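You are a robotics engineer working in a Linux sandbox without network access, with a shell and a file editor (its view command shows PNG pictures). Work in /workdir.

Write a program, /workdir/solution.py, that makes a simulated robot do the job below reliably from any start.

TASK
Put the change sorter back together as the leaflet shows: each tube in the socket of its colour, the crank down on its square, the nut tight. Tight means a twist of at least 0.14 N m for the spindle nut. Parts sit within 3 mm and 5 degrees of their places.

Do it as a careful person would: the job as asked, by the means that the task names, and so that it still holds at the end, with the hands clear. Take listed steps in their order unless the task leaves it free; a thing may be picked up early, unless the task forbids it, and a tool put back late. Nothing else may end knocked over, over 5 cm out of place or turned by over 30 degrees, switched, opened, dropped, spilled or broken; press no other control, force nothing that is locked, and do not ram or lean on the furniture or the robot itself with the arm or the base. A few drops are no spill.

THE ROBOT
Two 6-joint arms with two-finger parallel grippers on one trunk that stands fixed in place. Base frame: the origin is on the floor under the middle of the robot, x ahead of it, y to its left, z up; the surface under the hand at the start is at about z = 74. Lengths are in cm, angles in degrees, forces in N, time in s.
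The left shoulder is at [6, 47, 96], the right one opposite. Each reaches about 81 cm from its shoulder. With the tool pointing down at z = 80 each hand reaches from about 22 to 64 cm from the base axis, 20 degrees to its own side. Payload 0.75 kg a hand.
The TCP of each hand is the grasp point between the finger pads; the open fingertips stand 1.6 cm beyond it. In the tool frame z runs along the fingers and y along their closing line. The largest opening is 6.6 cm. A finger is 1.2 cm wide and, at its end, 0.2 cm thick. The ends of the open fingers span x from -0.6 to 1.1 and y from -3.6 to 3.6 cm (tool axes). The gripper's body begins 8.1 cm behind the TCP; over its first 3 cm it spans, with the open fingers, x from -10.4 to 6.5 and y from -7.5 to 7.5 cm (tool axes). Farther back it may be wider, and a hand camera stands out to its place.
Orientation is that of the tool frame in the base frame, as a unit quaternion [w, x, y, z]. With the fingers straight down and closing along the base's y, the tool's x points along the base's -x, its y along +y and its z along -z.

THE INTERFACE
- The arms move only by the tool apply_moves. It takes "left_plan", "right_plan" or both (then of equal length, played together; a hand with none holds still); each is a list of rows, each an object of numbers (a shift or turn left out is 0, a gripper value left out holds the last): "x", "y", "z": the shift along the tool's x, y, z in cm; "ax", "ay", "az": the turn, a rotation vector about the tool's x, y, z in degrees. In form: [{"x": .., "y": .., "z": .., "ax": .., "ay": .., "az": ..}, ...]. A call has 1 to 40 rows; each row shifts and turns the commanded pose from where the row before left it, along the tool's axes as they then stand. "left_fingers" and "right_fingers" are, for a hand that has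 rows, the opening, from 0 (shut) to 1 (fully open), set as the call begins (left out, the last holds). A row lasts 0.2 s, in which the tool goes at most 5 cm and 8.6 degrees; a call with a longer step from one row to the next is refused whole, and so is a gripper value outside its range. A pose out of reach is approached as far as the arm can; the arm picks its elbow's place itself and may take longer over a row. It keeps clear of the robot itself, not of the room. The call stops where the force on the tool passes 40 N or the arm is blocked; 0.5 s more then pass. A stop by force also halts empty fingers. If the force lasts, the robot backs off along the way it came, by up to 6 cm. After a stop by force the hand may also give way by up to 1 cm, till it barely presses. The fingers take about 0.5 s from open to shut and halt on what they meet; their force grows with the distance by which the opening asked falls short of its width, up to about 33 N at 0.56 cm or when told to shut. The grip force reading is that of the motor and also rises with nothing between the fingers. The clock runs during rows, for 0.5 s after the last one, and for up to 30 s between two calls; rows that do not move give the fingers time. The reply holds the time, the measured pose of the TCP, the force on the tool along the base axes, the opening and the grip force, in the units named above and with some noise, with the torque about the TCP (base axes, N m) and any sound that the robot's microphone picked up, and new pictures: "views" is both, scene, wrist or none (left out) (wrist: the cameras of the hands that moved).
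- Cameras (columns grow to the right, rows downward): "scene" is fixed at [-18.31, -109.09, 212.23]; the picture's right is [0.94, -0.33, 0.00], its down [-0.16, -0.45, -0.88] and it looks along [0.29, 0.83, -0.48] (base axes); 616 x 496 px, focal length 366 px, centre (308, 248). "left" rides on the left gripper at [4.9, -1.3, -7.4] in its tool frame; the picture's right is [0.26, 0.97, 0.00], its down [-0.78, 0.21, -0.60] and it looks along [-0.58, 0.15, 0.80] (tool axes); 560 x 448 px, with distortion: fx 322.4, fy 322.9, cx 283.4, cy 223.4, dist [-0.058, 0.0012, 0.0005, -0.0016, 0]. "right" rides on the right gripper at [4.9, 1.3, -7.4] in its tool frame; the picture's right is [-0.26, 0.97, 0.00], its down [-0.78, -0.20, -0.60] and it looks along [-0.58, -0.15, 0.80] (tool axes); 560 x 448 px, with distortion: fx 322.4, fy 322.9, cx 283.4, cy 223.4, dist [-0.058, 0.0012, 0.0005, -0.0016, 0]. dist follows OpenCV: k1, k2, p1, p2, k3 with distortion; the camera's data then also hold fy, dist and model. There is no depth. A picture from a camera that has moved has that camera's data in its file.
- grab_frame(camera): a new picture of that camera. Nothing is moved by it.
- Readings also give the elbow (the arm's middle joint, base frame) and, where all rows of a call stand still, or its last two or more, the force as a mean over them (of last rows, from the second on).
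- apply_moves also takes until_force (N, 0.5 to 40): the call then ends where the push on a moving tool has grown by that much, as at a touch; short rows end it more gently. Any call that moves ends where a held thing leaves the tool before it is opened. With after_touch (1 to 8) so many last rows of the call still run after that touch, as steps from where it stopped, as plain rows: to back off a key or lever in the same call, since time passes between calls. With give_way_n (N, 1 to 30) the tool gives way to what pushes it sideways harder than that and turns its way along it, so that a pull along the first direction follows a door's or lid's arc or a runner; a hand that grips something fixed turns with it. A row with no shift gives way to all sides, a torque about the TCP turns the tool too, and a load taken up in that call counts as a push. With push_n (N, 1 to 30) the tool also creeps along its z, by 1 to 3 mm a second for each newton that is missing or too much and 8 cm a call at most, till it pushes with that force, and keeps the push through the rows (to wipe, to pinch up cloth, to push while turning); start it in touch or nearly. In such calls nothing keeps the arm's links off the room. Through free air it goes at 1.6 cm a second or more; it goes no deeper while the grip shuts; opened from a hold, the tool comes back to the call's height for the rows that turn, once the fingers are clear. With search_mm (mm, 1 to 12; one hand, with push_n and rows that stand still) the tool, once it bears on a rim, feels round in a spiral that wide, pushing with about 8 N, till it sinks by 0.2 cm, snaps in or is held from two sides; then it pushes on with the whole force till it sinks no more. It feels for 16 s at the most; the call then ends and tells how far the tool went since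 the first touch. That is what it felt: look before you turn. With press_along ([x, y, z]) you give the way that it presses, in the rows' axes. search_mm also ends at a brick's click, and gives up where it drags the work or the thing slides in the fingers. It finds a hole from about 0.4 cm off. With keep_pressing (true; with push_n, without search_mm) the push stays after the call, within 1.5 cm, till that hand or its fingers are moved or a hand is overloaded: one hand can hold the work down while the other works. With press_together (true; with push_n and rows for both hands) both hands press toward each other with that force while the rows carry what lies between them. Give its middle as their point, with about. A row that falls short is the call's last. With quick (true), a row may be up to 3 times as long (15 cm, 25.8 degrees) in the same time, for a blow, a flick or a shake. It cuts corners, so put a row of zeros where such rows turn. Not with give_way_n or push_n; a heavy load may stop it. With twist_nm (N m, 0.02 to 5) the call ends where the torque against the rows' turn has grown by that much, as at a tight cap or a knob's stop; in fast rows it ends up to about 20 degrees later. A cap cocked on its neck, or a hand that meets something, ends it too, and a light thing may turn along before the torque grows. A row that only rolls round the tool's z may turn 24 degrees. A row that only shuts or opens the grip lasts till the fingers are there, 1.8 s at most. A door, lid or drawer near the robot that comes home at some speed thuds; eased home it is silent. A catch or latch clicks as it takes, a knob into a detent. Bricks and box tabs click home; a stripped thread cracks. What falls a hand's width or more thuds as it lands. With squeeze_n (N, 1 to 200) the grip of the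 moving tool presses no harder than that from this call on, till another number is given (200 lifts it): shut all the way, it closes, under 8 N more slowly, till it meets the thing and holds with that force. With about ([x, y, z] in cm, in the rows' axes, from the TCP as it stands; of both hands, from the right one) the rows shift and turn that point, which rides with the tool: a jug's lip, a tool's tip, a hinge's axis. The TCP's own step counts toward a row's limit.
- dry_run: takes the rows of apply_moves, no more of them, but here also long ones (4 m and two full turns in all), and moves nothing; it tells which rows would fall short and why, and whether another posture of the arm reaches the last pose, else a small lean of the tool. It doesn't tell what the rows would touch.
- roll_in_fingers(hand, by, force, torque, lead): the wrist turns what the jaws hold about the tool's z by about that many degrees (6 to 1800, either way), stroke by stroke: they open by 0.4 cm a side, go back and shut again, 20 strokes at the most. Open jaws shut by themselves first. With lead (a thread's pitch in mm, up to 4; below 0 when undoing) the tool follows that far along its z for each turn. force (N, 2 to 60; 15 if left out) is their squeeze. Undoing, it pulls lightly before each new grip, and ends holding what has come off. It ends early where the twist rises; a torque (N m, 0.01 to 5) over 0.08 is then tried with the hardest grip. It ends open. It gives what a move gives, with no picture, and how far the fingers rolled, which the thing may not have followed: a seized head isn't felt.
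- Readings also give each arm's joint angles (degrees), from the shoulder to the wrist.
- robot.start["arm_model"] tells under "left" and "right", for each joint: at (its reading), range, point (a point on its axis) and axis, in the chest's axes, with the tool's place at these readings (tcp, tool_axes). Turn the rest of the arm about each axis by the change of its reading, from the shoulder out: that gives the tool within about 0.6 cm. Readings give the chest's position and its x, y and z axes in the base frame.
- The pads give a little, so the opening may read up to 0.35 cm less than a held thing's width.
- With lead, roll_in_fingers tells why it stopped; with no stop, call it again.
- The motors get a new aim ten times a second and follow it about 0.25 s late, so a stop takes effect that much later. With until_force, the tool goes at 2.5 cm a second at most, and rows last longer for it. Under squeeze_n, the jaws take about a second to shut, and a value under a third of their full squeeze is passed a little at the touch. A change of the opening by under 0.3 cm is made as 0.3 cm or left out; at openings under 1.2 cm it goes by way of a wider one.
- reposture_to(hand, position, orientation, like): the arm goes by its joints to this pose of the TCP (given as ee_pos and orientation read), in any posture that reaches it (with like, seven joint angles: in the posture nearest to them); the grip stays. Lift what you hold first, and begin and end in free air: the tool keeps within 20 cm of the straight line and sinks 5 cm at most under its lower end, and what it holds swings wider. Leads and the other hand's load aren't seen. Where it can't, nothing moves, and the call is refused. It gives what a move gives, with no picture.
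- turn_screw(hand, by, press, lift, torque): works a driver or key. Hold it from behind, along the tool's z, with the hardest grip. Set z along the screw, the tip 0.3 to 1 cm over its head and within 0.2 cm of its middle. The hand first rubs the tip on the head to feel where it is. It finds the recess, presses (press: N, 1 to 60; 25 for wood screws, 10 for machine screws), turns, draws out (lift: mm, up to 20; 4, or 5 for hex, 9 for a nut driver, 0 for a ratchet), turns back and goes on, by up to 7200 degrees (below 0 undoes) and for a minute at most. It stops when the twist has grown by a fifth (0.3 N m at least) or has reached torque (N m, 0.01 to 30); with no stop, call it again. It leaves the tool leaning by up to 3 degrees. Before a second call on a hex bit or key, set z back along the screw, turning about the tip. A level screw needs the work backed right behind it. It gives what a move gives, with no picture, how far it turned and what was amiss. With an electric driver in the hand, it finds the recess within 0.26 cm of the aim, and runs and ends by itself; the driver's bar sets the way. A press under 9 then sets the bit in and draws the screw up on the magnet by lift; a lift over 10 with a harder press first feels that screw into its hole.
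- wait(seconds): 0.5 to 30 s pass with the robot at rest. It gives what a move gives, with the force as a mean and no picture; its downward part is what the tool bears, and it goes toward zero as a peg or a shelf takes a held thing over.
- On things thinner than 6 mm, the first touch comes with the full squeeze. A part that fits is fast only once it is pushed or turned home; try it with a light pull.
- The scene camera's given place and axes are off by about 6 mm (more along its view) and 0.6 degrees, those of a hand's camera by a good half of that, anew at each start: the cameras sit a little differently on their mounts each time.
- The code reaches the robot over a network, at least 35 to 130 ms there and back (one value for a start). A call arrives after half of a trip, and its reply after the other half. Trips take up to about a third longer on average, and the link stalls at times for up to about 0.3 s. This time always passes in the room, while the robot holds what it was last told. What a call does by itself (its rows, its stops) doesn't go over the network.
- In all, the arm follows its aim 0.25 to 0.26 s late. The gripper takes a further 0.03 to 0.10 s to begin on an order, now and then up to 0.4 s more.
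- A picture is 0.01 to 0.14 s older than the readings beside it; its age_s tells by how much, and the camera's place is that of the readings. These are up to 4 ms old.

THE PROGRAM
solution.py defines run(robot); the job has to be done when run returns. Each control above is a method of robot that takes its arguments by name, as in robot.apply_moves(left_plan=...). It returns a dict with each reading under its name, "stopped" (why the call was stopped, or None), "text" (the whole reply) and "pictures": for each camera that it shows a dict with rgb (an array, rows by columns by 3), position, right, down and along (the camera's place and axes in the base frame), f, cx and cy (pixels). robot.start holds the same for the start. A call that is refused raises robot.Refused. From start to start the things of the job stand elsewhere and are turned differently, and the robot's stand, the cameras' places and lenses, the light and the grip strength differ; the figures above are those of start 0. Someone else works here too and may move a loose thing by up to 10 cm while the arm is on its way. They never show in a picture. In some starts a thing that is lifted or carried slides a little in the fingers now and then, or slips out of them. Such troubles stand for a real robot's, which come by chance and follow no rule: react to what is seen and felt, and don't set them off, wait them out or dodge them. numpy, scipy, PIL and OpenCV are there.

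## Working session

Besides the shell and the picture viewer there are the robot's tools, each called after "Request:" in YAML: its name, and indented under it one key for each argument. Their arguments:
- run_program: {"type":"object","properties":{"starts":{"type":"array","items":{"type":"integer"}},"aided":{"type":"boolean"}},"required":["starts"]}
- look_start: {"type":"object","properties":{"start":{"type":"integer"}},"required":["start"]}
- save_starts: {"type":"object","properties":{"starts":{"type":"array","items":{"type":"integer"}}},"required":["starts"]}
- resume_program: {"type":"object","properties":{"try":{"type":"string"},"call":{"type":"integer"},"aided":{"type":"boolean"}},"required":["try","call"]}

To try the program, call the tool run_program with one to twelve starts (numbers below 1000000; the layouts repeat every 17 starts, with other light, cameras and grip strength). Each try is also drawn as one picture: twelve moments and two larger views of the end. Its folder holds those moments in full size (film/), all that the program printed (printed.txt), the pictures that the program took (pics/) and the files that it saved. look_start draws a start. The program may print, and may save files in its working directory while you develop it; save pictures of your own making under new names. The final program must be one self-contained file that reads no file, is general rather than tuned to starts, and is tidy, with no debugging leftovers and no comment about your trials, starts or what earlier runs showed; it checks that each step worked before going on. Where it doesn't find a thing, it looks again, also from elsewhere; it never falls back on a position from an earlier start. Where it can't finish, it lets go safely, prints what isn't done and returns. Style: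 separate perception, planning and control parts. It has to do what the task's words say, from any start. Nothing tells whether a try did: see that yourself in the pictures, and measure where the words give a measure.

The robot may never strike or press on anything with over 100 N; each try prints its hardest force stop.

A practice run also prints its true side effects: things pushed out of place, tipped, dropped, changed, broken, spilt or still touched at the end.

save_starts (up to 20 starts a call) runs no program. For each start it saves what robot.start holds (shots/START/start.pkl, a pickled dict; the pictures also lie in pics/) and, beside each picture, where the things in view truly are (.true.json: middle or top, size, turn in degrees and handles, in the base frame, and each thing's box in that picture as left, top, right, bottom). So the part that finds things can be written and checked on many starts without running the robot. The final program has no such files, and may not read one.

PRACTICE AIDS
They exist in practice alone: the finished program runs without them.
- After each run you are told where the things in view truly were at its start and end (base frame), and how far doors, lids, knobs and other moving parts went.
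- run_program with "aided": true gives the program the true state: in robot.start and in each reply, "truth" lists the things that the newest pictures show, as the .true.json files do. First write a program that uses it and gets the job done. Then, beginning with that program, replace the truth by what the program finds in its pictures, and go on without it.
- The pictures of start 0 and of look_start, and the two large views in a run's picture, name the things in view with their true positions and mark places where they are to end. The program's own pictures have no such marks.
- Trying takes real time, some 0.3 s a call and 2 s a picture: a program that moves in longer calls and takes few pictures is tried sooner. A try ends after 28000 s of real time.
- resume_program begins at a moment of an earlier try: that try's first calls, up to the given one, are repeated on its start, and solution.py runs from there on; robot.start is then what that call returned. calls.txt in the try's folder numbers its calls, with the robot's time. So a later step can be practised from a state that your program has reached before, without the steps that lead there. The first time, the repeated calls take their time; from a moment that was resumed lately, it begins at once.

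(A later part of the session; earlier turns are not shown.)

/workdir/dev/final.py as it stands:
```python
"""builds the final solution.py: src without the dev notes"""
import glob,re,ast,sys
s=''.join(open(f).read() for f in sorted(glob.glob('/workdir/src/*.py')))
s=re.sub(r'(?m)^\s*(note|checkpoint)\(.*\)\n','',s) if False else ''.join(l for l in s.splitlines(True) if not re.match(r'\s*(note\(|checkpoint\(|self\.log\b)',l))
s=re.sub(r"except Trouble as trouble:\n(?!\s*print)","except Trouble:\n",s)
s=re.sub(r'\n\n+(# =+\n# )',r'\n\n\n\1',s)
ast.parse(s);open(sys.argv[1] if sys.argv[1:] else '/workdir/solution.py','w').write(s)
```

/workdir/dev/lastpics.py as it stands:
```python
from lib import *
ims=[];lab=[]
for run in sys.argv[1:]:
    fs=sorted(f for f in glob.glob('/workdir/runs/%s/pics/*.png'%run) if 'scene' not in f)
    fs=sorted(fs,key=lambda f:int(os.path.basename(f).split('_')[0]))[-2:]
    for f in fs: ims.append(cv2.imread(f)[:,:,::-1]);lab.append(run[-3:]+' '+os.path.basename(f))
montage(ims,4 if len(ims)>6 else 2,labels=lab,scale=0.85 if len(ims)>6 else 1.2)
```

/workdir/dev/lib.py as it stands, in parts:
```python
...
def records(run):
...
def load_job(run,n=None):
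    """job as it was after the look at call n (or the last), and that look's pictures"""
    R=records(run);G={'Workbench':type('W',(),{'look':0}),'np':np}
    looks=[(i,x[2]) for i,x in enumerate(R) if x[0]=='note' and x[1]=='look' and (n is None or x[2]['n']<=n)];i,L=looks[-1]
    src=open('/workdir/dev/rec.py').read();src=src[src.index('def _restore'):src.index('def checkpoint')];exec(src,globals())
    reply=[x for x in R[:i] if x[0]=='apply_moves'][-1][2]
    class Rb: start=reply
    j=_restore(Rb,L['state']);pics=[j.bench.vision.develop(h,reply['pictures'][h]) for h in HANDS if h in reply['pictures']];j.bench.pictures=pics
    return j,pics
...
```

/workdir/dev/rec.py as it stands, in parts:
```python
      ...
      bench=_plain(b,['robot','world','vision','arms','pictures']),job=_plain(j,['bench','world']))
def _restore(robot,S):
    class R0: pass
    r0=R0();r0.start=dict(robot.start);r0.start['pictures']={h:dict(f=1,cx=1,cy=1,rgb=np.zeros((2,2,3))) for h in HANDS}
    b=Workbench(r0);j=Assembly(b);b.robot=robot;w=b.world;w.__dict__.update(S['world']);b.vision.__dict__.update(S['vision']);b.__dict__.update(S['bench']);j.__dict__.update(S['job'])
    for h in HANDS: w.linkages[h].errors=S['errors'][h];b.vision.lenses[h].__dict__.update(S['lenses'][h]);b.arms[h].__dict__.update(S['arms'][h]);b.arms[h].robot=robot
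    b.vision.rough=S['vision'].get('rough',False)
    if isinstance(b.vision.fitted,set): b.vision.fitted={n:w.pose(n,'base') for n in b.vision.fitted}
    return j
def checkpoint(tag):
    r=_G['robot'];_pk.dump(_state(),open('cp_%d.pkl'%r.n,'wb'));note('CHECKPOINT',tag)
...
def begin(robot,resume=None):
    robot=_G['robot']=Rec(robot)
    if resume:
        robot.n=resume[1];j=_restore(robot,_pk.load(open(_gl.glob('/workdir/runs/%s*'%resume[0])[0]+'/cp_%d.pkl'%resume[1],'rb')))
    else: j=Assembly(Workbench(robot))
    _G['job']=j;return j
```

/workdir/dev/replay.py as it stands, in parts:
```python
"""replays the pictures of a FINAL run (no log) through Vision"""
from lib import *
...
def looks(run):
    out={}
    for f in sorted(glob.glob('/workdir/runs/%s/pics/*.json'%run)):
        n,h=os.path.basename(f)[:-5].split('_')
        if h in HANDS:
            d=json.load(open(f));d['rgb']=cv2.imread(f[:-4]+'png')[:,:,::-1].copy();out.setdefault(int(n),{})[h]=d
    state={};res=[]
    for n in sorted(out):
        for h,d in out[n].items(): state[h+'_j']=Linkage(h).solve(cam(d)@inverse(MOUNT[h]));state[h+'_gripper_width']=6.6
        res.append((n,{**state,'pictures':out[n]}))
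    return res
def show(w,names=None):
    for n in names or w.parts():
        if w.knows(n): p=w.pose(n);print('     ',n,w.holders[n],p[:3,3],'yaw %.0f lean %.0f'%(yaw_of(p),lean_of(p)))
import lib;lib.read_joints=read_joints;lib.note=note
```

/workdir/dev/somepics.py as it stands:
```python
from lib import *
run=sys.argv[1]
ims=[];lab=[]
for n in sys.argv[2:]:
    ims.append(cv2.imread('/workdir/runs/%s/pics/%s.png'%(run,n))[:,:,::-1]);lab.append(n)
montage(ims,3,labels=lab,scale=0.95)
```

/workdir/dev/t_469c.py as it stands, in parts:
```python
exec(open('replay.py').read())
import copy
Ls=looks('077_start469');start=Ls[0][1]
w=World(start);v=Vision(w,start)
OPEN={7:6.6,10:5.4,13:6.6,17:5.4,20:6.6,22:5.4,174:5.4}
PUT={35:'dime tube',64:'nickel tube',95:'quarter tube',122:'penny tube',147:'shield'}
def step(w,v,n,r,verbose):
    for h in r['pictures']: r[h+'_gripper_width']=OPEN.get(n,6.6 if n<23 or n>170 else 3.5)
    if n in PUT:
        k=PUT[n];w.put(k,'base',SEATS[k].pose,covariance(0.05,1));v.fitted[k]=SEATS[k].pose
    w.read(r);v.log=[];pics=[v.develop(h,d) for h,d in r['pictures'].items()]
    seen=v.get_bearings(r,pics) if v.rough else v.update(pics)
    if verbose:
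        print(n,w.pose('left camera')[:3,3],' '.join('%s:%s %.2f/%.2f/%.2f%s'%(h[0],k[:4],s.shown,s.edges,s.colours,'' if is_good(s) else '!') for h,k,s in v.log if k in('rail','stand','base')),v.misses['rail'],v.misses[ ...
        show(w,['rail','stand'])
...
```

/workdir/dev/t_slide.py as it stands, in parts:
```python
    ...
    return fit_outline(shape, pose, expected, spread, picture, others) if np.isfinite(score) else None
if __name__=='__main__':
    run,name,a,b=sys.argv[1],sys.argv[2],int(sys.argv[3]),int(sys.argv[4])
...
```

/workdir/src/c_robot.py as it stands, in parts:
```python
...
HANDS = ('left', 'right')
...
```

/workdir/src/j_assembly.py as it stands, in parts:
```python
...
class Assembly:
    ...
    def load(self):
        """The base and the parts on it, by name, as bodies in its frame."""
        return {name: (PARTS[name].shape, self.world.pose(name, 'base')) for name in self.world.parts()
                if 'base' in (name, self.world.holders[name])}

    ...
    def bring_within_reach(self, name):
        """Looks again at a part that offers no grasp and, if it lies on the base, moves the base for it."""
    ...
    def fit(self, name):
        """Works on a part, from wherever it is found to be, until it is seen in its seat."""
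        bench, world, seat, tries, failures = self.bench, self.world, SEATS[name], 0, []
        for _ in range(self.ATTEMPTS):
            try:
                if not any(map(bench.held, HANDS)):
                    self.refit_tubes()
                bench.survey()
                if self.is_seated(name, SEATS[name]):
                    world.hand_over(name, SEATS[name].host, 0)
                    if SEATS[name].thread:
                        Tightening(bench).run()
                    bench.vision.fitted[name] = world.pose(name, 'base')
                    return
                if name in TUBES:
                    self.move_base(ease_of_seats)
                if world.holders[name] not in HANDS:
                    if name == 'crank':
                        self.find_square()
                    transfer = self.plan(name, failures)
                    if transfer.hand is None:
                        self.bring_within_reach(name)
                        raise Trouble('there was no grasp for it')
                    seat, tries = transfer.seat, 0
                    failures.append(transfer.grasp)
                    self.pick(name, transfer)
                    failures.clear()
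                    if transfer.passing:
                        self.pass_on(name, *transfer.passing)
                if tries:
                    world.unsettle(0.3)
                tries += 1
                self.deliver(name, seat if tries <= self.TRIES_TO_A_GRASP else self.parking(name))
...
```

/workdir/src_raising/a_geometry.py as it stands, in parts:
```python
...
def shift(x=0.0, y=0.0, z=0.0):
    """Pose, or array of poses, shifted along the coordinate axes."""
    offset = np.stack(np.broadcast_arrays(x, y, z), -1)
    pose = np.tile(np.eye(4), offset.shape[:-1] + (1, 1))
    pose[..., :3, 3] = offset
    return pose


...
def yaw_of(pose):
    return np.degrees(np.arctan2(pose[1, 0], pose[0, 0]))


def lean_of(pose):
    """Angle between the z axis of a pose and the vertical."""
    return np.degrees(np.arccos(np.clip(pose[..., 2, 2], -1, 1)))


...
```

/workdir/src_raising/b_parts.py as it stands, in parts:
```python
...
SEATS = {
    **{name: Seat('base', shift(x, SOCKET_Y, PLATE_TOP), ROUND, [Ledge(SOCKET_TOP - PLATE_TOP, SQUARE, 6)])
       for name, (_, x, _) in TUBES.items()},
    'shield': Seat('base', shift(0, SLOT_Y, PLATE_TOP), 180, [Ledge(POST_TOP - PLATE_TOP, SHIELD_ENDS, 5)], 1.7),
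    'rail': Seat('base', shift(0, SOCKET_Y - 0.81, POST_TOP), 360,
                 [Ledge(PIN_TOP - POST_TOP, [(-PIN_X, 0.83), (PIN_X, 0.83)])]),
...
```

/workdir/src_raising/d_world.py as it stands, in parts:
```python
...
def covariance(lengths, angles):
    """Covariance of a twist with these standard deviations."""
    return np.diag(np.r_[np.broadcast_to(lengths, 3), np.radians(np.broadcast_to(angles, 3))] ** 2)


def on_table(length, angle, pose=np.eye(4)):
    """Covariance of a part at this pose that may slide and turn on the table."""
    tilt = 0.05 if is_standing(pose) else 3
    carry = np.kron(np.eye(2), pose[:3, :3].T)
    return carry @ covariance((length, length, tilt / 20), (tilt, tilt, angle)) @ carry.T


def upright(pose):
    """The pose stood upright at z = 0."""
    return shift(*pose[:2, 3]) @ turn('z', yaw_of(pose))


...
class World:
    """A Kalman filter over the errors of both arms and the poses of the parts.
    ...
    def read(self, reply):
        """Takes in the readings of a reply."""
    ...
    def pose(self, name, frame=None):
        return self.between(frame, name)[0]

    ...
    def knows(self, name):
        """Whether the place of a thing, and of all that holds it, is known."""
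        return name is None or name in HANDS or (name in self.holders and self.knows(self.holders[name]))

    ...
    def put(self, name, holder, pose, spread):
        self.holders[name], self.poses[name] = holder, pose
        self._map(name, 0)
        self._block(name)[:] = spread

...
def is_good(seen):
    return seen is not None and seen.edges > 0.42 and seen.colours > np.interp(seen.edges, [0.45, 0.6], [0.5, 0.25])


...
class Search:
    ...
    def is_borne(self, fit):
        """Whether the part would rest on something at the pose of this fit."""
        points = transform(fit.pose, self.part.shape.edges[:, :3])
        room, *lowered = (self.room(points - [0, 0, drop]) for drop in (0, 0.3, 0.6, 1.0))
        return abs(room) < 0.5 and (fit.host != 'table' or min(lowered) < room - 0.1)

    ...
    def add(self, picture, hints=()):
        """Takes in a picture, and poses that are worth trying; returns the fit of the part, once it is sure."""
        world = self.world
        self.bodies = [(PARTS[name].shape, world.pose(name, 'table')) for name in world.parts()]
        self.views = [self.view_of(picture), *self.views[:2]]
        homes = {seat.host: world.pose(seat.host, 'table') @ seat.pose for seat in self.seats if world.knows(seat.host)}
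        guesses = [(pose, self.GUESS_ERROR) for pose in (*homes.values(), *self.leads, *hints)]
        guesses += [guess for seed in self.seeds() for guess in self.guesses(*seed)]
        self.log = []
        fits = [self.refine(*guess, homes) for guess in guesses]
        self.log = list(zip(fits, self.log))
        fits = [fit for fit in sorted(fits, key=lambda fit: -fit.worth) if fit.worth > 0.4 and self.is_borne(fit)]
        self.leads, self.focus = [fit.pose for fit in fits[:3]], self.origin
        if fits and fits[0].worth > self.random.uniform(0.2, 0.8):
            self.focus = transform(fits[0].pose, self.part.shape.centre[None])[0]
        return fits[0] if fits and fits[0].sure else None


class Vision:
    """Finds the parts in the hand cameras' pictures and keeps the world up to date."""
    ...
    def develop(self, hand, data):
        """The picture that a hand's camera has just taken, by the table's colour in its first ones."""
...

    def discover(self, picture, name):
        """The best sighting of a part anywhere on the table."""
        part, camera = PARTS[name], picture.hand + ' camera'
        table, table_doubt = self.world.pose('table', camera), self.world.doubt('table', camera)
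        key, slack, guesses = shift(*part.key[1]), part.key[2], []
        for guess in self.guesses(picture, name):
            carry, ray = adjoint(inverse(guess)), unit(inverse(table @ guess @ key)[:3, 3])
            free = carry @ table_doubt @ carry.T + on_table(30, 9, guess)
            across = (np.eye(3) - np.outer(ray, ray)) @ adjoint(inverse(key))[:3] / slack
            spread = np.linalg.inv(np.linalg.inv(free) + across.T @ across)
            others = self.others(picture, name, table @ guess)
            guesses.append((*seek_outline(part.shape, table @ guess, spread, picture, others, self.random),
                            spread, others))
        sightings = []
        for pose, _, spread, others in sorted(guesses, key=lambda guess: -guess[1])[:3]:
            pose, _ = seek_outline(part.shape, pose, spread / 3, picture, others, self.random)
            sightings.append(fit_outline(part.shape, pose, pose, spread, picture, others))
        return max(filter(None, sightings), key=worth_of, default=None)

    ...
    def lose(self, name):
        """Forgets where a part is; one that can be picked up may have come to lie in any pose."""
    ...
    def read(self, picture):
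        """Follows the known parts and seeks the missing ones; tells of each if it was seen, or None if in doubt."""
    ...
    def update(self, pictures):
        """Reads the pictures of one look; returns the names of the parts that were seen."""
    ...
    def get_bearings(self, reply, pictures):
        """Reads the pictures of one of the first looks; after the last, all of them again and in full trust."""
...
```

```bash
cd /workdir/dev && cat > t_469d.py <<'EOF'
exec(open('replay.py').read())
import copy,os
Ls=looks('077_start469');start=Ls[0][1]
OPEN={7:6.6,10:5.4,13:6.6,17:5.4,20:6.6,22:5.4,174:5.4}
PUT={35:'dime tube',64:'nickel tube',95:'quarter tube',122:'penny tube',147:'shield'}
def step(w,v,n,r,verbose):
    for h in r['pictures']: r[h+'_gripper_width']=OPEN.get(n,6.6 if n<23 or n>170 else 3.5)
    if n in PUT:
        k=PUT[n];w.put(k,'base',SEATS[k].pose,covariance(0.05,1));v.fitted[k]=SEATS[k].pose
    w.read(r);v.log=[];pics=[v.develop(h,d) for h,d in r['pictures'].items()]
    S=v.searches.get('rail')
    if S:
        d=v.discover(pics[0],'rail');print('discover',d and (d[3:],(w.pose('left camera','table')@d.pose)[:3,3]))
    seen=v.get_bearings(r,pics) if v.rough else v.update(pics)
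    if verbose:
        print(n,' '.join('%s:%s %.2f/%.2f/%.2f%s'%(h[0],k[:4],s.shown,s.edges,s.colours,'' if is_good(s) else '!') for h,k,s in v.log if k in('rail','stand','base')),v.misses['rail'],v.misses['stand'])
        if S:
            for f,(m,ss) in sorted(S.log,key=lambda x:-x[0].worth)[:8]: print('    %.2f'%f.worth,f.pose[:3,3],'yaw %.0f lean %.0f'%(yaw_of(f.pose),lean_of(f.pose)),f.sure,S.is_borne(f),' '.join('%.2f/%.2f/%.2f'%tuple(s[3:]) for s in ss))
        show(w,['rail'])
if not os.path.exists('/tmp/wv168.pkl'):
    w=World(start);v=Vision(w,start)
    for n,r in Ls[1:]:
        if n<=168: step(w,v,n,r,False)
    v.log=[];v.first_looks=[];pickle.dump((w,v),open('/tmp/wv168.pkl','wb'))
w,v=pickle.load(open('/tmp/wv168.pkl','rb'))
if __name__=='__main__':
    v.lose('rail')
    for n,r in Ls:
        if 168<n<=181: step(w,v,n,r,True)
EOF
time python3 t_469d.py; sed -n 150,245p ../src/d_perception.py
```

```text
   note lose rail
discover ((1.0, np.float64(0.5629772396253473), np.float32(1.0)), array([44.29, 22.29, -0.05]))
171 l:base 0.79/0.69/0.81 l:stan 0.60/0.62/0.95 0 0
    0.74 [44.58 21.96 -0.79] yaw 83 lean 9 False False 1.00/0.71/0.99
    0.03 [44.04 -0.58  9.75] yaw -86 lean 0 False True 0.93/0.60/0.00
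discover ((0.9282407407407407, np.float64(0.772334801960041), np.float32(1.0)), array([44.1 , 22.5 , -0.11]))
   note found rail table [49.19 21.86  2.26] z [-0.27 -0.02 -0.96] yaw 83.3302031661742 0.9805140412542128
174 l:stan 0.91/0.66/0.92 0 0
    1.40 [44.23 22.08 -0.03] yaw -96 lean 168 True False 1.00/0.80/0.95 0.83/0.71/1.00
    1.35 [44.43 22.12 -0.97] yaw 84 lean 9 True False 1.00/0.71/0.99 0.90/0.63/1.00
    1.26 [44.44 22.07 -1.07] yaw 84 lean 9 True False 1.00/0.62/1.00 0.88/0.63/1.00
    1.25 [44.28 22.13  0.03] yaw -96 lean 172 True False 1.00/0.81/0.60 0.84/0.83/1.00
    1.25 [44.28 22.13  0.03] yaw -96 lean 172 True False 1.00/0.81/0.60 0.84/0.83/1.00
    1.25 [44.28 22.12  0.02] yaw -96 lean 172 True False 1.00/0.81/0.60 0.84/0.83/1.00
    1.17 [49.3  21.66  1.02] yaw 84 lean 164 True False 0.79/0.63/1.00 0.67/0.70/0.98
    1.16 [49.3  21.63  1.06] yaw 84 lean 164 True False 0.78/0.63/1.00 0.69/0.68/0.99
      rail table [49.19 21.86 76.37] yaw 83 lean 164
176 l:base 0.17/0.65/0.98 l:rail 0.98/0.54/0.96 l:stan 0.49/0.58/0.97 0 0
      rail table [49.22 22.   76.28] yaw 84 lean 167
181 l:base 0.13/0.59/1.00 l:rail 0.98/0.53/0.95 l:stan 0.55/0.58/0.99 0 0
      rail table [49.22 21.97 76.29] yaw 84 lean 168

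def pixel_slopes(lens, pose, points):
    """How the pixels of a body's points move with a twist of its pose (n x 2 x 6)."""
    placed = transform(pose, points)
    pixels = lens.project(placed)
    shifts = np.stack([1e3 * (lens.project(placed + 1e-3 * axis) - pixels) for axis in pose[:3, :3].T], -1)
    return np.concatenate([shifts, np.cross(points[:, None], shifts)], -1)


def seek_outline(shape, pose, spread, picture, others, random):
    """The pose, within its covariance, whose outline lies best on the picture; and its score."""
    found = trace(shape, pose, picture, others)
    if len(found.points) < 8:
        return pose, -np.inf
    points, pixels, normals, weights, colours = (column[::len(found.points) // 110 + 1] for column in found[:5])
    motion = pixel_slopes(picture.lens, pose, points)
    doubled = np.c_[normals[:, 0] ** 2 - normals[:, 1] ** 2, 2 * normals.prod(1)]
    root = np.linalg.cholesky(spread)
    best, width = np.zeros(6), 1.3 * np.eye(6)
    for count in (900, 300, 200, 200):
        draws = np.vstack([best, best + random.standard_normal((count, 6)) @ width.T])
        moved = pixels + (draws @ (motion @ root).reshape(-1, 6).T).reshape(len(draws), -1, 2)
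        match = np.einsum('kni,ni->kn', sample(picture.edge_field, moved), doubled)
        for colour in set(colours) & set(COLOUR_SPANS):
            chosen = colours == colour
            match[:, chosen] += np.einsum('kni,ni->kn', sample(picture.border_field(colour), moved[:, chosen]),
                                          normals[chosen])
        scores = match @ weights / weights.sum() - 0.004 * (draws ** 2).sum(1)
        order = np.argsort(-scores)
        best, leaders = draws[order[0]], draws[order[:24]]
        width = np.linalg.cholesky(0.6 * np.cov(leaders.T) + 0.05 * width @ width.T)
    return pose @ twist_pose(root @ best), scores.max() * found.shown ** 0.5


def edge_candidates(picture, found, reach):
    """Offsets and worths of the edges that cross each point's normal."""
    steps = np.arange(-reach - 1, reach + 1.01, 0.5)
    lines = found.pixels[:, None] + steps[:, None] * found.normals[:, None]
    sideways = (found.normals @ [[0, 1], [-1, 0]])[:, None]
    profile = sum(sample(picture.image, lines + aside * sideways) for aside in (-1.2, 0, 1.2)) / 3
    slope = np.linalg.norm(profile[:, 2:] - profile[:, :-2], axis=2)
    before, here, after = slope[:, :-2], slope[:, 1:-1], slope[:, 2:]
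    fine = np.clip(0.25 * (before - after) / np.minimum(before - 2 * here + after, -1e-9), -0.3, 0.3)
    peaks = (here >= before) & (here > after)
    return steps[2:-2] + fine, peaks * edge_worth(here, profile[:, 2:-2].mean(2))


def fit_outline(shape, pose, expected, spread, picture, others, reaches=(6, 3)):
    """Draws a pose onto the picture's edges, held to the expected one by its covariance."""
    prior = np.linalg.inv(spread)
    for reach in reaches:
        found = trace(shape, pose, picture, others)
        if len(found.points) < 8:
            return None
        offsets, worths = edge_candidates(picture, found, reach)
        motion = np.einsum('ni,nij->nj', found.normals, pixel_slopes(picture.lens, pose, found.points))
        strain, step = pose_twist(inverse(expected) @ pose), np.zeros(6)
        rows = np.arange(len(motion))
        for scale in np.repeat(np.maximum(reach * np.array([0.5, 0.35, 0.25, 0.2]), 0.6), 2):
            misses = offsets - (motion @ step)[:, None]
            chosen = (worths / (1 + (misses / scale) ** 2)).argmax(1)
            miss, worth = misses[rows, chosen], found.weights * worths[rows, chosen]
            weighted = motion.T * worth / (1 + (miss / scale) ** 2) ** 2 / max(1, scale ** 2)
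            information = weighted @ motion
            step += np.linalg.solve(information + prior, weighted @ miss - prior @ (strain + step))
        pose = pose @ twist_pose(step)
    inside = found.pixels + ((motion @ step - 2.0)[:, None] * found.normals)
    matches = [sample(picture.mask(colour), inside[None, found.colours == colour])[0]
               for colour in set(found.colours) & set(COLOUR_SPANS)]
    telling = sum(map(len, matches)) > 0.045 * len(inside)      # a mere sliver of colour tells nothing
    return Sighting(pose, information, prior @ (strain + step), found.shown,
                    (worth / (1 + miss ** 2)).sum() / found.weights.sum(),
                    np.concatenate(matches).mean() if telling else 0.6)


class Fingers:
    """The edges by which a hand's own camera sees its fingers."""

    # Two ends, measured from the pad, the span between them that is used, and the way out.
    EDGES = [((0.735, 0.146, 1.626), (1.769, 2.475, -3.5), (0.03, 0.65, 16), (1, 1, 0)),
             ((0.735, 0, 1.626), (-0.259, 0, 1.597), (0.2, 0.8, 6), (0, -1, 0.2)),
             ((-0.259, 0, 1.597), (-2.448, 0.609, -4.5), (0.04, 0.8, 16), (0, -1, 0))]

    def __init__(self, opening):
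        self.rows = []
        for (first, last, span, outward), side in product(self.EDGES, ([1, 1, 1], [1, -1, 1])):
            way = np.subtract(last, first)
            self.rows += [np.array([np.add(first, [0, opening / 2, 0]) + share * way, unit(way), outward]) * side
                          for share in np.linspace(*span)]

    def outline(self, eye):
        points, tangents, outward = np.swapaxes(self.rows, 0, 1)
        return Outline(points, tangents, outward, np.ones(len(points), bool), np.full(len(points), BLACK), points)

    def hides(self, points, eye):
        return np.zeros(len(points), bool)
real	0m49.096s
user	0m47.722s
sys	0m0.345s
```

```bash
cd /workdir && cp -r src src_old16 && python3 - <<'EOF'
import re
p='src/d_world.py';s=open(p).read()
a="""        guesses = [(pose, self.GUESS_ERROR) for pose in (*homes.values(), *self.leads, *hints)]
"""
b="""        guesses = [(pose, self.GUESS_ERROR) for pose in (*homes.values(), *self.leads, *hints)]
        guesses += [(upright(pose), on_table(0.3, 4)) for pose in hints]
"""
assert a in s;s=s.replace(a,b)
a='''"""Takes in a picture, and poses that are worth trying; returns the fit of the part, once it is sure."""'''
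b='''"""Takes in a picture, and poses at which the part may stand; returns its fit, once it is sure."""'''
assert a in s;s=s.replace(a,b);open(p,'w').write(s)
p='src/j_assembly.py';s=open(p).read()
a="""        bench, world, seat, tries, failures = self.bench, self.world, SEATS[name], 0, []
        for _ in range(self.ATTEMPTS):
"""
b="""        bench, world, seat, tries, failures = self.bench, self.world, SEATS[name], 0, []
        for attempt in range(self.ATTEMPTS):
"""
assert a in s;s=s.replace(a,b)
a="""                        self.bring_within_reach(name)
"""
b="""                        self.bring_within_reach(name)
                        if attempt % 4 == 2 and world.knows(name):      # its pose may have been mistaken
                            bench.vision.lose(name)
"""
assert a in s;s=s.replace(a,b);open(p,'w').write(s)
EOF
cd dev; grep -l "searches\|Search(" *.py; (timeout 200 python3 t_469d.py | grep -v "^    [01]\.") ; grep -h "found" ../runs/0[5-7]*/log.txt | awk '{print $4}' | sort | uniq -c; for d in ../runs/0[5-7]*; do [ -f $d/rec.pkl ] && grep -H " found " $d/log.txt | grep -v crank\ found | cut -c1-170; done | tail -70
```

```text
e22.py
e23.py
e24.py
e25.py
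e27.py
e28.py
e29.py
e31.py
final_058.py
final_065.py
final_071.py
final_077.py
rec.py
t_376.py
t_469d.py
t_borne.py
t_search.py
   note lose rail
discover ((1.0, np.float64(0.5629772396253473), np.float32(1.0)), array([44.29, 22.29, -0.05]))
171 l:base 0.79/0.69/0.81 l:stan 0.60/0.62/0.95 0 0
discover ((0.9282407407407407, np.float64(0.7729180193051021), np.float32(1.0)), array([44.1 , 22.5 , -0.12]))
   note found rail table [44.18 22.56 -0.1 ] z [ 0. -0.  1.] yaw 83.79967284965387 1.3602272298855642
174 l:stan 0.91/0.66/0.92 0 0
      rail table [44.18 22.56 74.12] yaw 84 lean 0
176 l:base 0.17/0.65/0.98 l:rail 0.94/0.75/1.00 l:stan 0.86/0.61/0.98 0 0
      rail table [44.19 22.47 74.11] yaw 84 lean 0
181 l:base 0.13/0.58/1.00 l:rail 1.00/0.73/1.00 l:stan 0.94/0.62/0.99 0 0
      rail table [44.19 22.47 74.11] yaw 84 lean 0
      1 '
      1 base,
     15 bowl
     15 crank
      5 dime
     10 disc
      3 found
      2 nickel
      1 not
     11 nut
      3 penny
      6 quarter
     10 rail
     10 shield
../runs/050_start109/log.txt:197  470 found shield table [58.74 29.14  1.1 ] z [-0.85 -0.52 -0.14] yaw -58.55 1.91
../runs/050_start109/log.txt:380 1000 found bowl table [ 41.99 -17.36  -0.05] z [0. 0. 1.] yaw 168.68 1.90
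../runs/050_start109/log.txt:454 1164 found disc table [ 59.21 -16.72  -0.13] z [-0. -0.  1.] yaw 69.60 1.45
../runs/050_start109/log.txt:528 1362 found nut table [32.49 -8.19 -0.22] z [-0.01  0.02  1.  ] yaw -179.70 1.52
../runs/050_start110/log.txt:131  315 found shield table [47.23  4.96  0.62] z [-0.88  0.47  0.09] yaw -117.64 2.77
../runs/050_start110/log.txt:243  597 found bowl table [ 60.69 -30.98  -0.05] z [ 0. -0.  1.] yaw 165.26 1.78
../runs/050_start110/log.txt:292  718 found disc table [ 38.01 -35.96  -0.01] z [-0. -0.  1.] yaw -169.66 1.32
../runs/050_start110/log.txt:341  824 found crank table [ 35.7  -16.71  -0.01] z [0.01 0.   1.  ] yaw 116.91 1.37
../runs/050_start110/log.txt:394  965 found nut table [ 32.1  -24.2   -0.04] z [-0.01 -0.02  1.  ] yaw -118.66 1.96
../runs/050_start111/log.txt: 15   38 found dime tube table [62.22 19.15 -0.07] z [0. 0. 1.] yaw 126.53 3.55
../runs/050_start111/log.txt:208  560 found shield stand [55.2  27.74  0.15] z [-0.05  0.    1.  ] yaw 90.06 1.27
../runs/050_start111/log.txt:257  680 found rail table [43.11 25.11 -0.07] z [-0.01 -0.    1.  ] yaw 126.09 1.81
../runs/050_start111/log.txt:314  921 found crank table [ 38.54 -16.46  -0.12] z [-0.  0.  1.] yaw -87.72 1.52
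../runs/050_start111/log.txt:351 1234 found bowl table [ 63.55 -17.8   -0.22] z [-0.02  0.03  1.  ] yaw -0.80 1.65
../runs/050_start112/log.txt: 40  108 found quarter tube table [32.36 18.37  1.35] z [-1.   -0.09  0.  ] yaw -85.17 3.28
../runs/050_start112/log.txt:120  298 found dime tube table [35.52  6.29 -0.03] z [-0. -0.  1.] yaw -54.22 3.14
../runs/050_start112/log.txt:220  603 found shield table [48.52  9.19  1.99] z [-0.27  0.29  0.92] yaw 78.75 2.11
../runs/050_start112/log.txt:295  801 found bowl table [ 60.45 -22.1   -0.12] z [-0.   -0.01  1.  ] yaw -15.44 2.36
../runs/050_start112/log.txt:447 1147 found nut table [ 33.32 -12.15  -0.05] z [-0.   -0.02  1.  ] yaw -99.50 1.69
../runs/050_start113/log.txt: 37   98 found quarter tube table [41.8  33.76  1.42] z [-0.89  0.45 -0.01] yaw -116.53 3.21
../runs/050_start113/log.txt:111  286 found dime tube table [35.76 33.97  1.15] z [ 0.22  0.97 -0.03] yaw 167.16 2.79
../runs/050_start113/log.txt:222  540 found shield table [69.65 27.35  0.58] z [-0.99 -0.15 -0.05] yaw -81.63 1.76
../runs/050_start113/log.txt:328  808 found bowl table [ 49.7  -22.38  -0.01] z [-0. -0.  1.] yaw -21.32 1.76
../runs/050_start113/log.txt:406  969 found disc table [ 58.6  -42.82  -0.04] z [-0.   -0.01  1.  ] yaw -177.72 1.42
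../runs/050_start113/log.txt:464 1113 found crank table [ 43.88 -11.84   1.8 ] z [ 0.24 -0.02 -0.97] yaw -15.19 1.36
../runs/050_start113/log.txt:495 1216 found crank table [ 34.99 -17.46   1.62] z [ 0.9  -0.44 -0.  ] yaw 64.02 1.19
../runs/050_start115/log.txt:148  400 found shield stand [57.42 30.36  0.31] z [-0.12  0.03  0.99] yaw -102.13 1.95
../runs/050_start115/log.txt:203  550 found rail table [46.56 32.36  0.01] z [ 0.06 -0.01  1.  ] yaw -96.64 2.22
../runs/050_start115/log.txt:212  580 found rail table [45.34 37.76 -0.03] z [ 0. -0.  1.] yaw -97.20 1.24
../runs/050_start115/log.txt:256  701 found bowl table [ 52.53 -19.65  -0.13] z [ 0.   -0.01  1.  ] yaw 92.53 2.39
../runs/050_start115/log.txt:429 1019 found disc table [ 41.18 -27.01  -0.01] z [ 0. -0.  1.] yaw 6.69 1.37
../runs/050_start115/log.txt:481 1136 found crank table [31.53 16.61  1.63] z [-0.92  0.03 -0.39] yaw 87.99 1.03
../runs/050_start115/log.txt:547 1315 found nut table [ 35.01 -21.2   -0.2 ] z [ 0.02 -0.02  1.  ] yaw 1.80 1.26
../runs/051_start110/log.txt:213  543 found quarter tube table [49.15 -7.71  2.65] z [ 0.39 -0.04  0.92] yaw 104.50 1.72
../runs/053_start110/log.txt:215  550 found quarter tube table [49.38 -7.6   2.48] z [ 0.37 -0.05  0.93] yaw 74.67 2.23
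../runs/054_start108/log.txt:346  888 found bowl table [ 57.95 -29.24   3.78] z [ 0.  0. -1.] yaw 153.89 1.95
../runs/055_start110/log.txt:215  551 found quarter tube table [49.35 -7.55  2.52] z [ 0.37 -0.05  0.93] yaw 72.51 1.94
../runs/056_start368/log.txt:388  984 found nut table [ 46.6  -29.72  -0.21] z [ 0.01 -0.    1.  ] yaw -60.20 1.69
../runs/056_start373/log.txt:117  390 found rail table [39.31 38.01 -0.17] z [ 0.03 -0.01  1.  ] yaw -82.92 2.32
../runs/057_start376/log.txt:202  502 found nut table [30.81  1.71  9.06] z [ 0.06 -0.83  0.55] yaw 14.19 1.03
../runs/057_start378/log.txt:206  485 found disc table [ 47.51 -37.16  -0.03] z [ 0.   -0.01  1.  ] yaw 126.15 1.29
../runs/057_start384/log.txt:260  603 found nut table [ 32.99 -10.96   1.21] z [-0.06  1.   -0.01] yaw -176.70 1.37
../runs/059_start400/log.txt:198  458 found disc table [ 58.29 -44.98   0.04] z [-0. -0.  1.] yaw 30.60 1.42
../runs/059_start401/log.txt:245  535 found crank table [ 35.29 -40.92   0.03] z [-0.01  0.    1.  ] yaw 82.26 1.29
../runs/059_start404/log.txt:212  480 found bowl table [ 51.45 -39.78  -0.1 ] z [0. 0. 1.] yaw 154.52 2.06
../runs/059_start406/log.txt:195  449 found bowl table [30.83 18.06 -0.01] z [ 0.01 -0.    1.  ] yaw 105.62 1.52
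../runs/059_start406/log.txt:208  503 found bowl table [30.83 18.09 -0.03] z [0.01 0.   1.  ] yaw 105.42 1.69
../runs/059_start406/log.txt:221  561 found bowl table [30.82 18.06  0.06] z [0.01 0.   1.  ] yaw 105.51 1.55
../runs/059_start409/log.txt:512 1064 found nut table [ 41.63 -15.51  -0.01] z [ 0.   -0.01  1.  ] yaw -79.99 1.32
../runs/059_start411/log.txt:279  661 found nut table [35.45 -6.06 -0.06] z [-0.   -0.01  1.  ] yaw -60.18 1.67
../runs/062_start406/log.txt:197  448 found bowl table [30.72 17.99  0.02] z [0. 0. 1.] yaw 105.99 1.43
../runs/064_start417/log.txt:185  438 found bowl base [50.22  2.79 12.1 ] z [-0.05 -0.04  1.  ] yaw -57.01 1.50
../runs/064_start423/log.txt:291  667 found nut table [36.38 -6.23 -0.12] z [0.01 0.01 1.  ] yaw 118.67 1.45
../runs/066_start429/log.txt:265  791 found crank table [ 31.34 -25.13  -0.15] z [-0.06  0.04  1.  ] yaw -116.97 1.27
../runs/066_start436/log.txt:155  392 found rail table [50.63 25.4  -0.13] z [0.02 0.   1.  ] yaw -93.02 1.57
../runs/066_start436/log.txt:276  670 found nut table [ 48.45 -36.05  -0.  ] z [ 0.01 -0.01  1.  ] yaw -100.44 1.64
../runs/066_start439/log.txt:270  598 found disc table [ 60.11 -39.8   -0.1 ] z [ 0. -0.  1.] yaw -79.31 1.48
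../runs/066_start440/log.txt:130  306 found shield stand [60.53 33.62  0.3 ] z [-0.07 -0.01  1.  ] yaw 99.90 1.52
../runs/066_start440/log.txt:251  606 found disc table [ 39.62 -14.07  -0.04] z [ 0. -0.  1.] yaw 153.87 1.53
../runs/068_start433/log.txt:168  556 found shield table [46.03 14.23  1.22] z [-0.4  -0.92 -0.01] yaw -23.41 2.30
../runs/070_start446/log.txt:191  450 found crank table [ 31.37 -25.24  -0.11] z [ 0.01 -0.    1.  ] yaw -116.81 1.24
../runs/070_start452/log.txt: 96  279 found rail table [44.32 22.42  0.06] z [ 0.05 -0.    1.  ] yaw 83.58 1.97
../runs/070_start452/log.txt:219  584 found disc table [ 56.04 -36.24   0.01] z [-0.  0.  1.] yaw 117.90 1.45
../runs/075_start462/log.txt: 24  684 found crank table [29.88 13.61  1.77] z [ 0.03  0.24 -0.97] yaw 94.63 1.15
../runs/075_start462/log.txt: 47  759 found crank table [29.9  13.36  1.69] z [ 0.    0.23 -0.97] yaw 95.27 1.00
../runs/075_start462/log.txt: 76  832 found crank table [29.83 13.33  1.71] z [-0.01  0.23 -0.97] yaw 94.79 0.84
../runs/075_start462/log.txt: 98  895 found crank table [29.98 13.6   2.15] z [ 0.01  0.24 -0.97] yaw 94.48 1.15
../runs/075_start462/log.txt:120  968 found crank table [29.85 13.55  1.91] z [ 0.01  0.24 -0.97] yaw 94.49 1.31
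../runs/075_start462/log.txt:150 1043 found crank table [36.81 23.96  1.82] z [ 0.19  0.17 -0.97] yaw 29.05 1.18
../runs/076_start109/log.txt:276  719 found shield table [53.34 26.54  0.02] z [-0.93 -0.37  0.01] yaw -68.24 1.83
```

```bash
cd /workdir/dev && python3 lastpics.py 077_start467 077_start468 077_start470 077_start473 077_start477 077_start471; nproc; free -g | head -2
```

```text
2
               total        used        free      shared  buff/cache   available
Mem:               3           0           3           0           0           3
```

View /workdir/v/a.png

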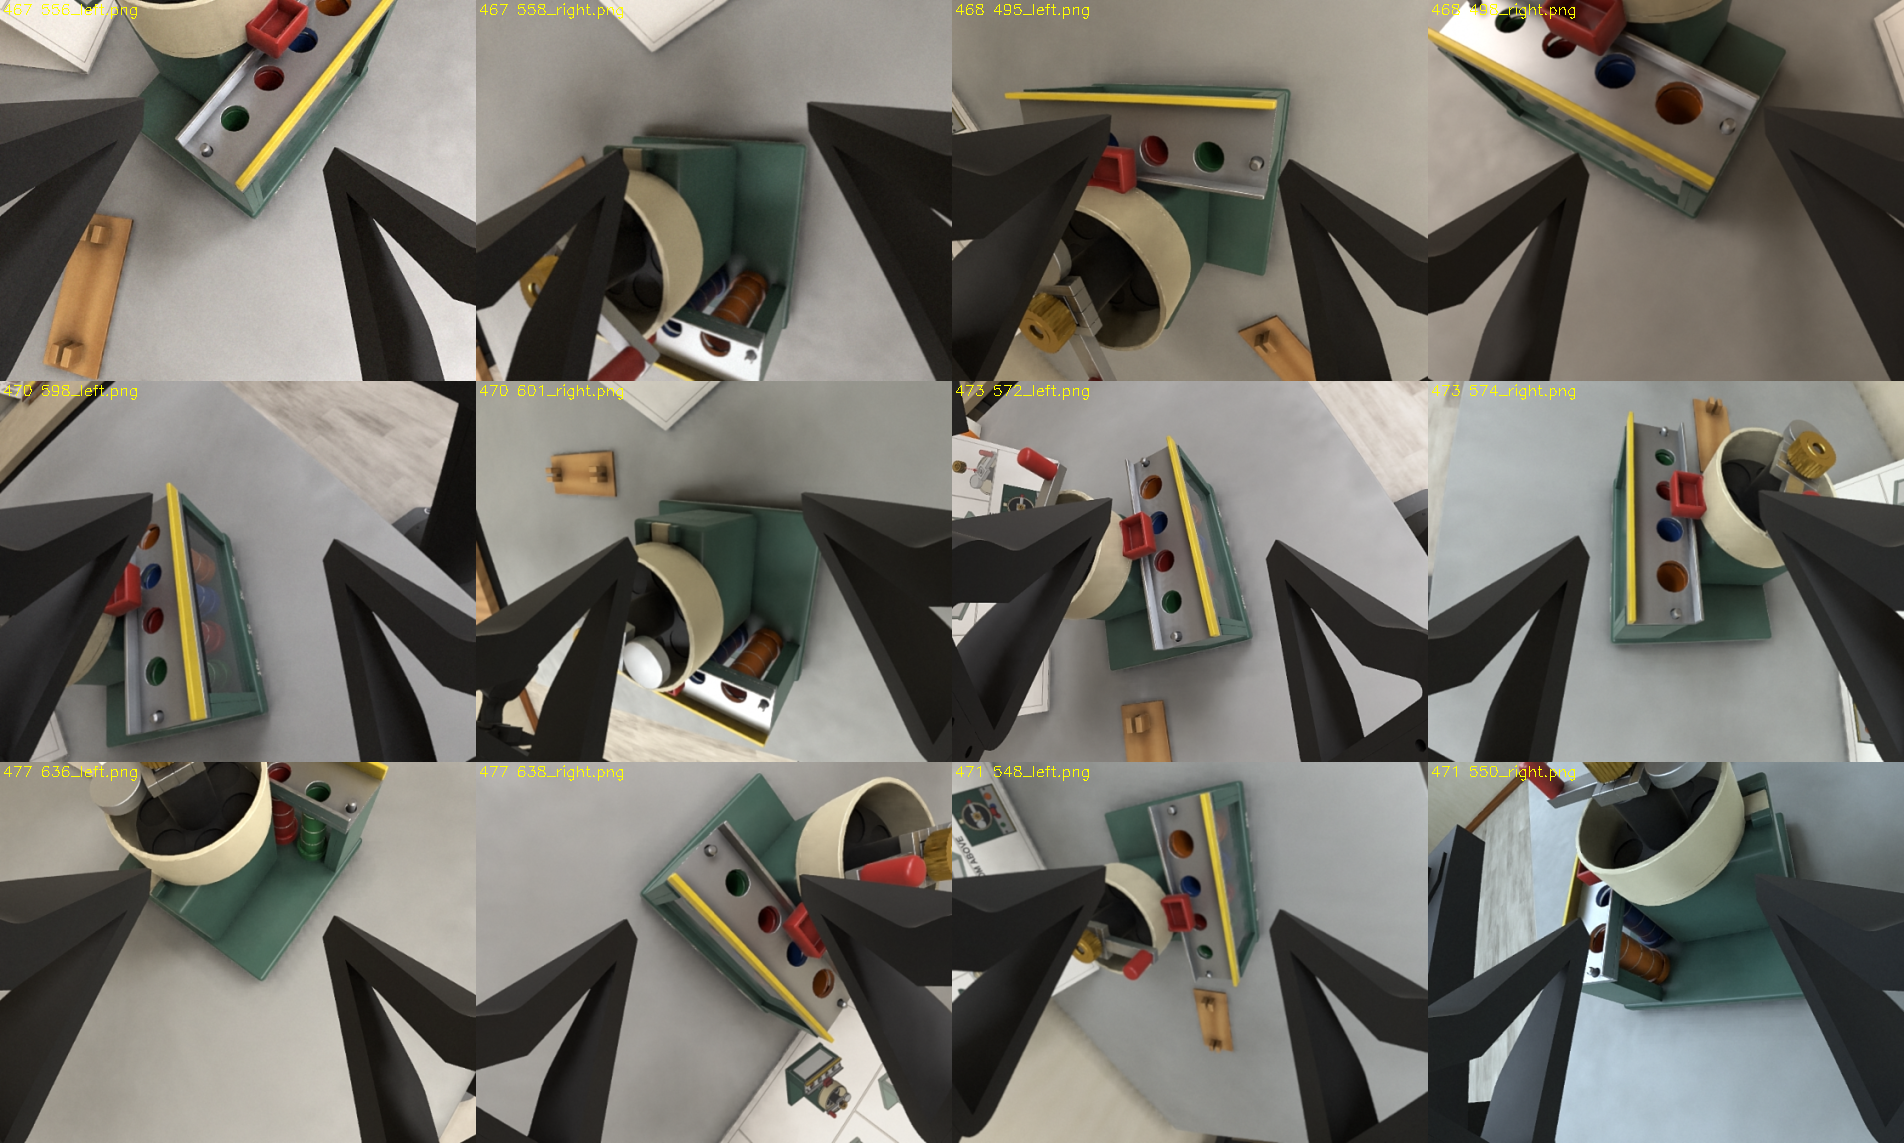

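```bash
cd /workdir/dev && cat > t_reg.py <<'EOF'
"""replays searches of dev runs with the present code"""
from lib import *
import lib,re
out=[]
lib.note=lambda *a: out.append(a) if a[0]=='found' else None
src=open('/workdir/dev/rec.py').read();exec(src[src.index('def _restore'):src.index('def checkpoint')])
for run in sys.argv[1:]:
    R=records(run);log=open(glob.glob('/workdir/runs/%s*'%run)[0]+'/log.txt').read().splitlines()
    looks=[(i,x[2]) for i,x in enumerate(R) if x[0]=='note' and x[1]=='look']
    def reply(i): return [x for x in R[:i] if x[0]=='apply_moves'][-1][2]
    lost={};count=0
    for l in log:
        m=re.match(r'\s*(\d+)\s+\d+ lose (.*)',l)
        if m: lost[m.group(2)]=int(m.group(1))
        m=re.match(r'\s*(\d+)\s+\d+ found (.*?) (table|base|stand) (\[.*?\]) z (\[.*?\])',l)
        if m and m.group(2) in lost:
            name,n1=m.group(2),int(m.group(1));n0=lost.pop(name);z=np.array(m.group(5)[1:-1].split(),float)
            seq=[(i,L) for i,L in looks if n0<L['n']<=n1][-3:]
            if not (z[2]<0.9 or name in('rail','shield')) or count>=3: continue
            count+=1
            i0,L0=[(i,L) for i,L in looks if L['n']<seq[0][1]['n']][-1]
            class Rb: start=reply(i0)
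            try:
                j=_restore(Rb,L0['state']);v=j.bench.vision;w=j.world;v.searches={};v.log=[]
                if name not in w.poses: w.put(name,'table',shift(z=-74)@v.last_poses[name],covariance(1,1))
                v.lose(name);out.clear();t=time.time()
                for i,L in seq:
                    r=reply(i);w.read(r);v.update([v.develop(h,r['pictures'][h]) for h in HANDS if h in r['pictures']])
                    if out: break
                print(run,name,'was',m.group(3),m.group(4),m.group(5),'| now',out and (out[0][2],out[0][3],out[0][5]),'%.0fs'%(time.time()-t),flush=True)
            except Exception as e: print(run,name,'ERR',repr(e),flush=True)
EOF
(timeout 280 python3 t_reg.py 054_start108 075_start462 057_start384 066_start440 070_start452 > /tmp/r1.txt 2>&1 &) ; timeout 280 python3 t_reg.py 050_start115 050_start112 066_start436 056_start373 050_start111 > /tmp/r2.txt 2>&1; sleep 5; cat /tmp/r1.txt /tmp/r2.txt
```

```text
054_start108 bowl was table [ 57.95 -29.24   3.78] [ 0.  0. -1.] | now ('table', array([ 57.95, -29.24,   3.78]), array([ 0.,  0., -1.])) 51s
075_start462 crank ERR KeyError('crank')
075_start462 crank was table [29.9  13.36  1.69] [ 0.    0.23 -0.97] | now [] 1s
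075_start462 crank was table [29.83 13.33  1.71] [-0.01  0.23 -0.97] | now ('table', array([29.84, 13.33,  1.71]), array([-0.01,  0.23, -0.97])) 6s
057_start384 nut was table [ 32.99 -10.96   1.21] [-0.06  1.   -0.01] | now ('table', array([ 32.99, -10.96,   1.22]), array([-0.06,  1.  , -0.01])) 2s
066_start440 shield was stand [60.53 33.62  0.3 ] [-0.07 -0.01  1.  ] | now ('stand', array([60.53, 33.62,  0.3 ]), array([-0.07, -0.01,  1.  ])) 16s
070_start452 rail was table [44.32 22.42  0.06] [ 0.05 -0.    1.  ] | now ('table', array([44.34, 22.29,  0.05]), array([0.06, 0.  , 1.  ])) 7s
050_start115 shield was stand [57.42 30.36  0.31] [-0.12  0.03  0.99] | now ('stand', array([57.25, 30.42,  0.26]), array([-0.09,  0.02,  1.  ])) 30s
050_start115 rail was table [46.56 32.36  0.01] [ 0.06 -0.01  1.  ] | now ('table', array([46.53, 32.18, -0.19]), array([ 0.02, -0.  ,  1.  ])) 4s
050_start115 rail was table [45.34 37.76 -0.03] [ 0. -0.  1.] | now ('table', array([45.34, 37.76, -0.06]), array([-0.02,  0.  ,  1.  ])) 6s
050_start112 quarter tube was table [32.36 18.37  1.35] [-1.   -0.09  0.  ] | now ('table', array([32.36, 18.37,  1.36]), array([-1.  , -0.09,  0.  ])) 3s
050_start112 shield was table [48.52  9.19  1.99] [-0.27  0.29  0.92] | now ('table', array([48.51,  9.16,  1.96]), array([-0.26,  0.3 ,  0.92])) 33s
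066_start436 rail was table [50.63 25.4  -0.13] [0.02 0.   1.  ] | now ('table', array([50.63, 25.4 , -0.13]), array([0.02, 0.  , 1.  ])) 4s
056_start373 rail was table [39.31 38.01 -0.17] [ 0.03 -0.01  1.  ] | now ('table', array([39.25, 37.73, -0.27]), array([0.03, 0.  , 1.  ])) 2s
050_start111 shield was stand [55.2  27.74  0.15] [-0.05  0.    1.  ] | now ('stand', array([55.34, 27.87,  0.47]), array([-0.05,  0.01,  1.  ])) 15s
050_start111 rail was table [43.11 25.11 -0.07] [-0.01 -0.    1.  ] | now ('table', array([43.13, 25.17, -0.14]), array([0.01, 0.01, 1.  ])) 7s
```

```bash
cd /workdir/dev && L=$(ls ../runs/077_start470/pics | grep png | grep -v scene | sed 's/.png//' | sort -n | tail -8 | head -6); python3 somepics.py 077_start470 $L
```

```text
(no output)
```

View /workdir/v/a.png

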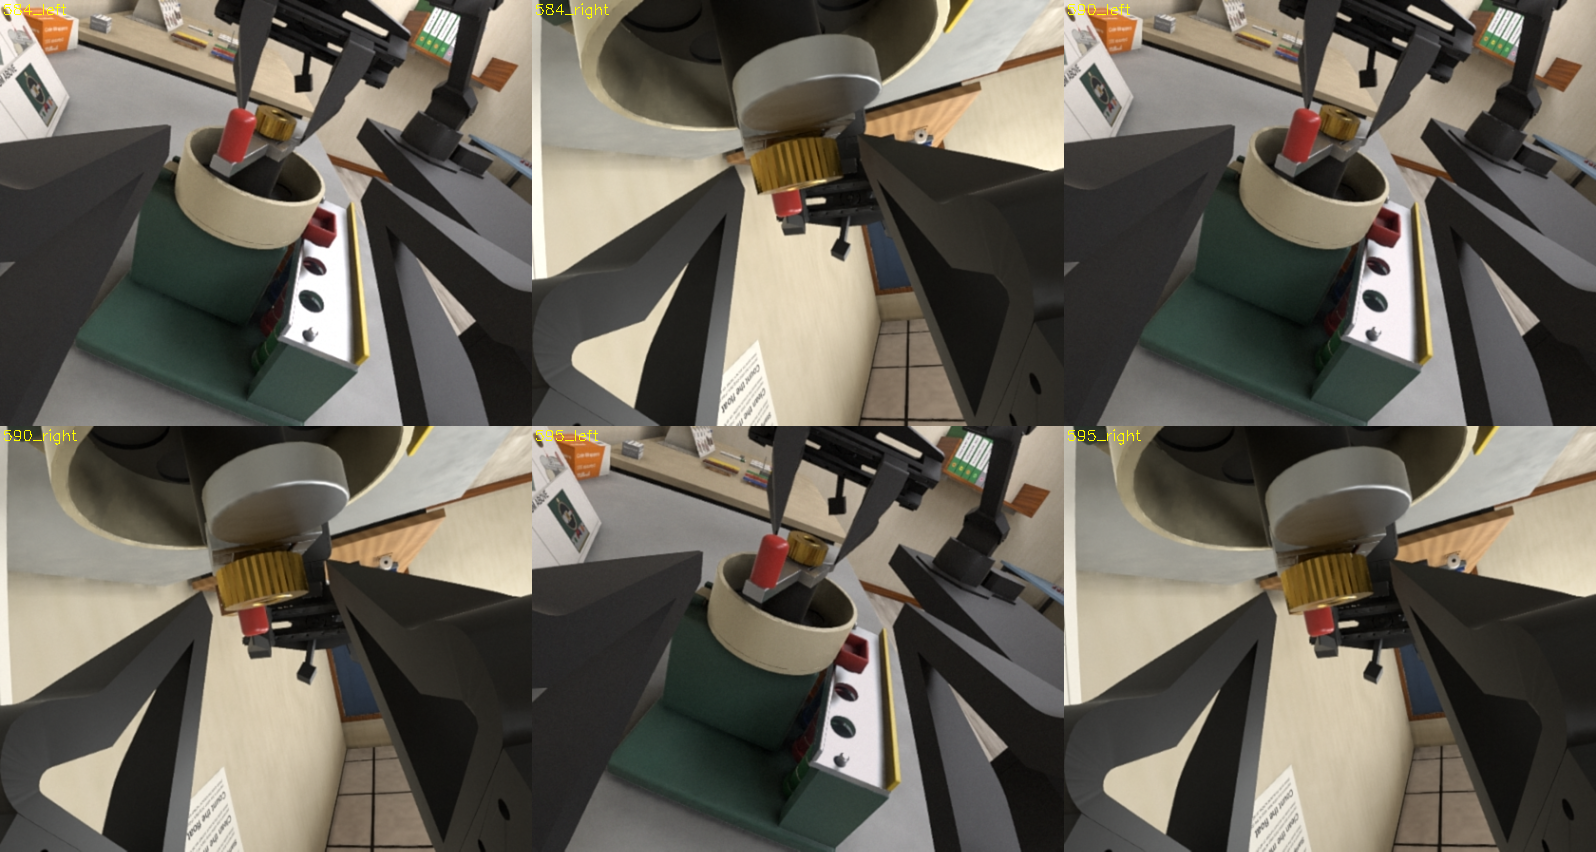

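```bash
cd /workdir && python3 dev/final.py && diff dev/final_077.py solution.py; awk 'length>120' solution.py | wc -l; grep -n "note(\|checkpoint\|self.log\|open(" solution.py | head; cp solution.py dev/final_078.py; pgrep -fa t_reg
```

```text
1189c1189
<         """Takes in a picture, and poses that are worth trying; returns the fit of the part, once it is sure."""
---
>         """Takes in a picture, and poses at which the part may stand; returns its fit, once it is sure."""
1194a1195
>         guesses += [(upright(pose), on_table(0.3, 4)) for pose in hints]
2920c2921
<         for _ in range(self.ATTEMPTS):
---
>         for attempt in range(self.ATTEMPTS):
2938a2940,2941
>                         if attempt % 4 == 2 and world.knows(name):      # its pose may have been mistaken
>                             bench.vision.lose(name)
0
1962:    def note(self, reply):
1992:            self.note(self.robot.reposture_to(hand=self.hand, position=pose[:3, 3].tolist(),
2012:                self.note(self.robot.apply_moves(**{self.hand + '_plan': rows[first:first + 40]}, **chosen))
2106:            arm.note(reply)
```

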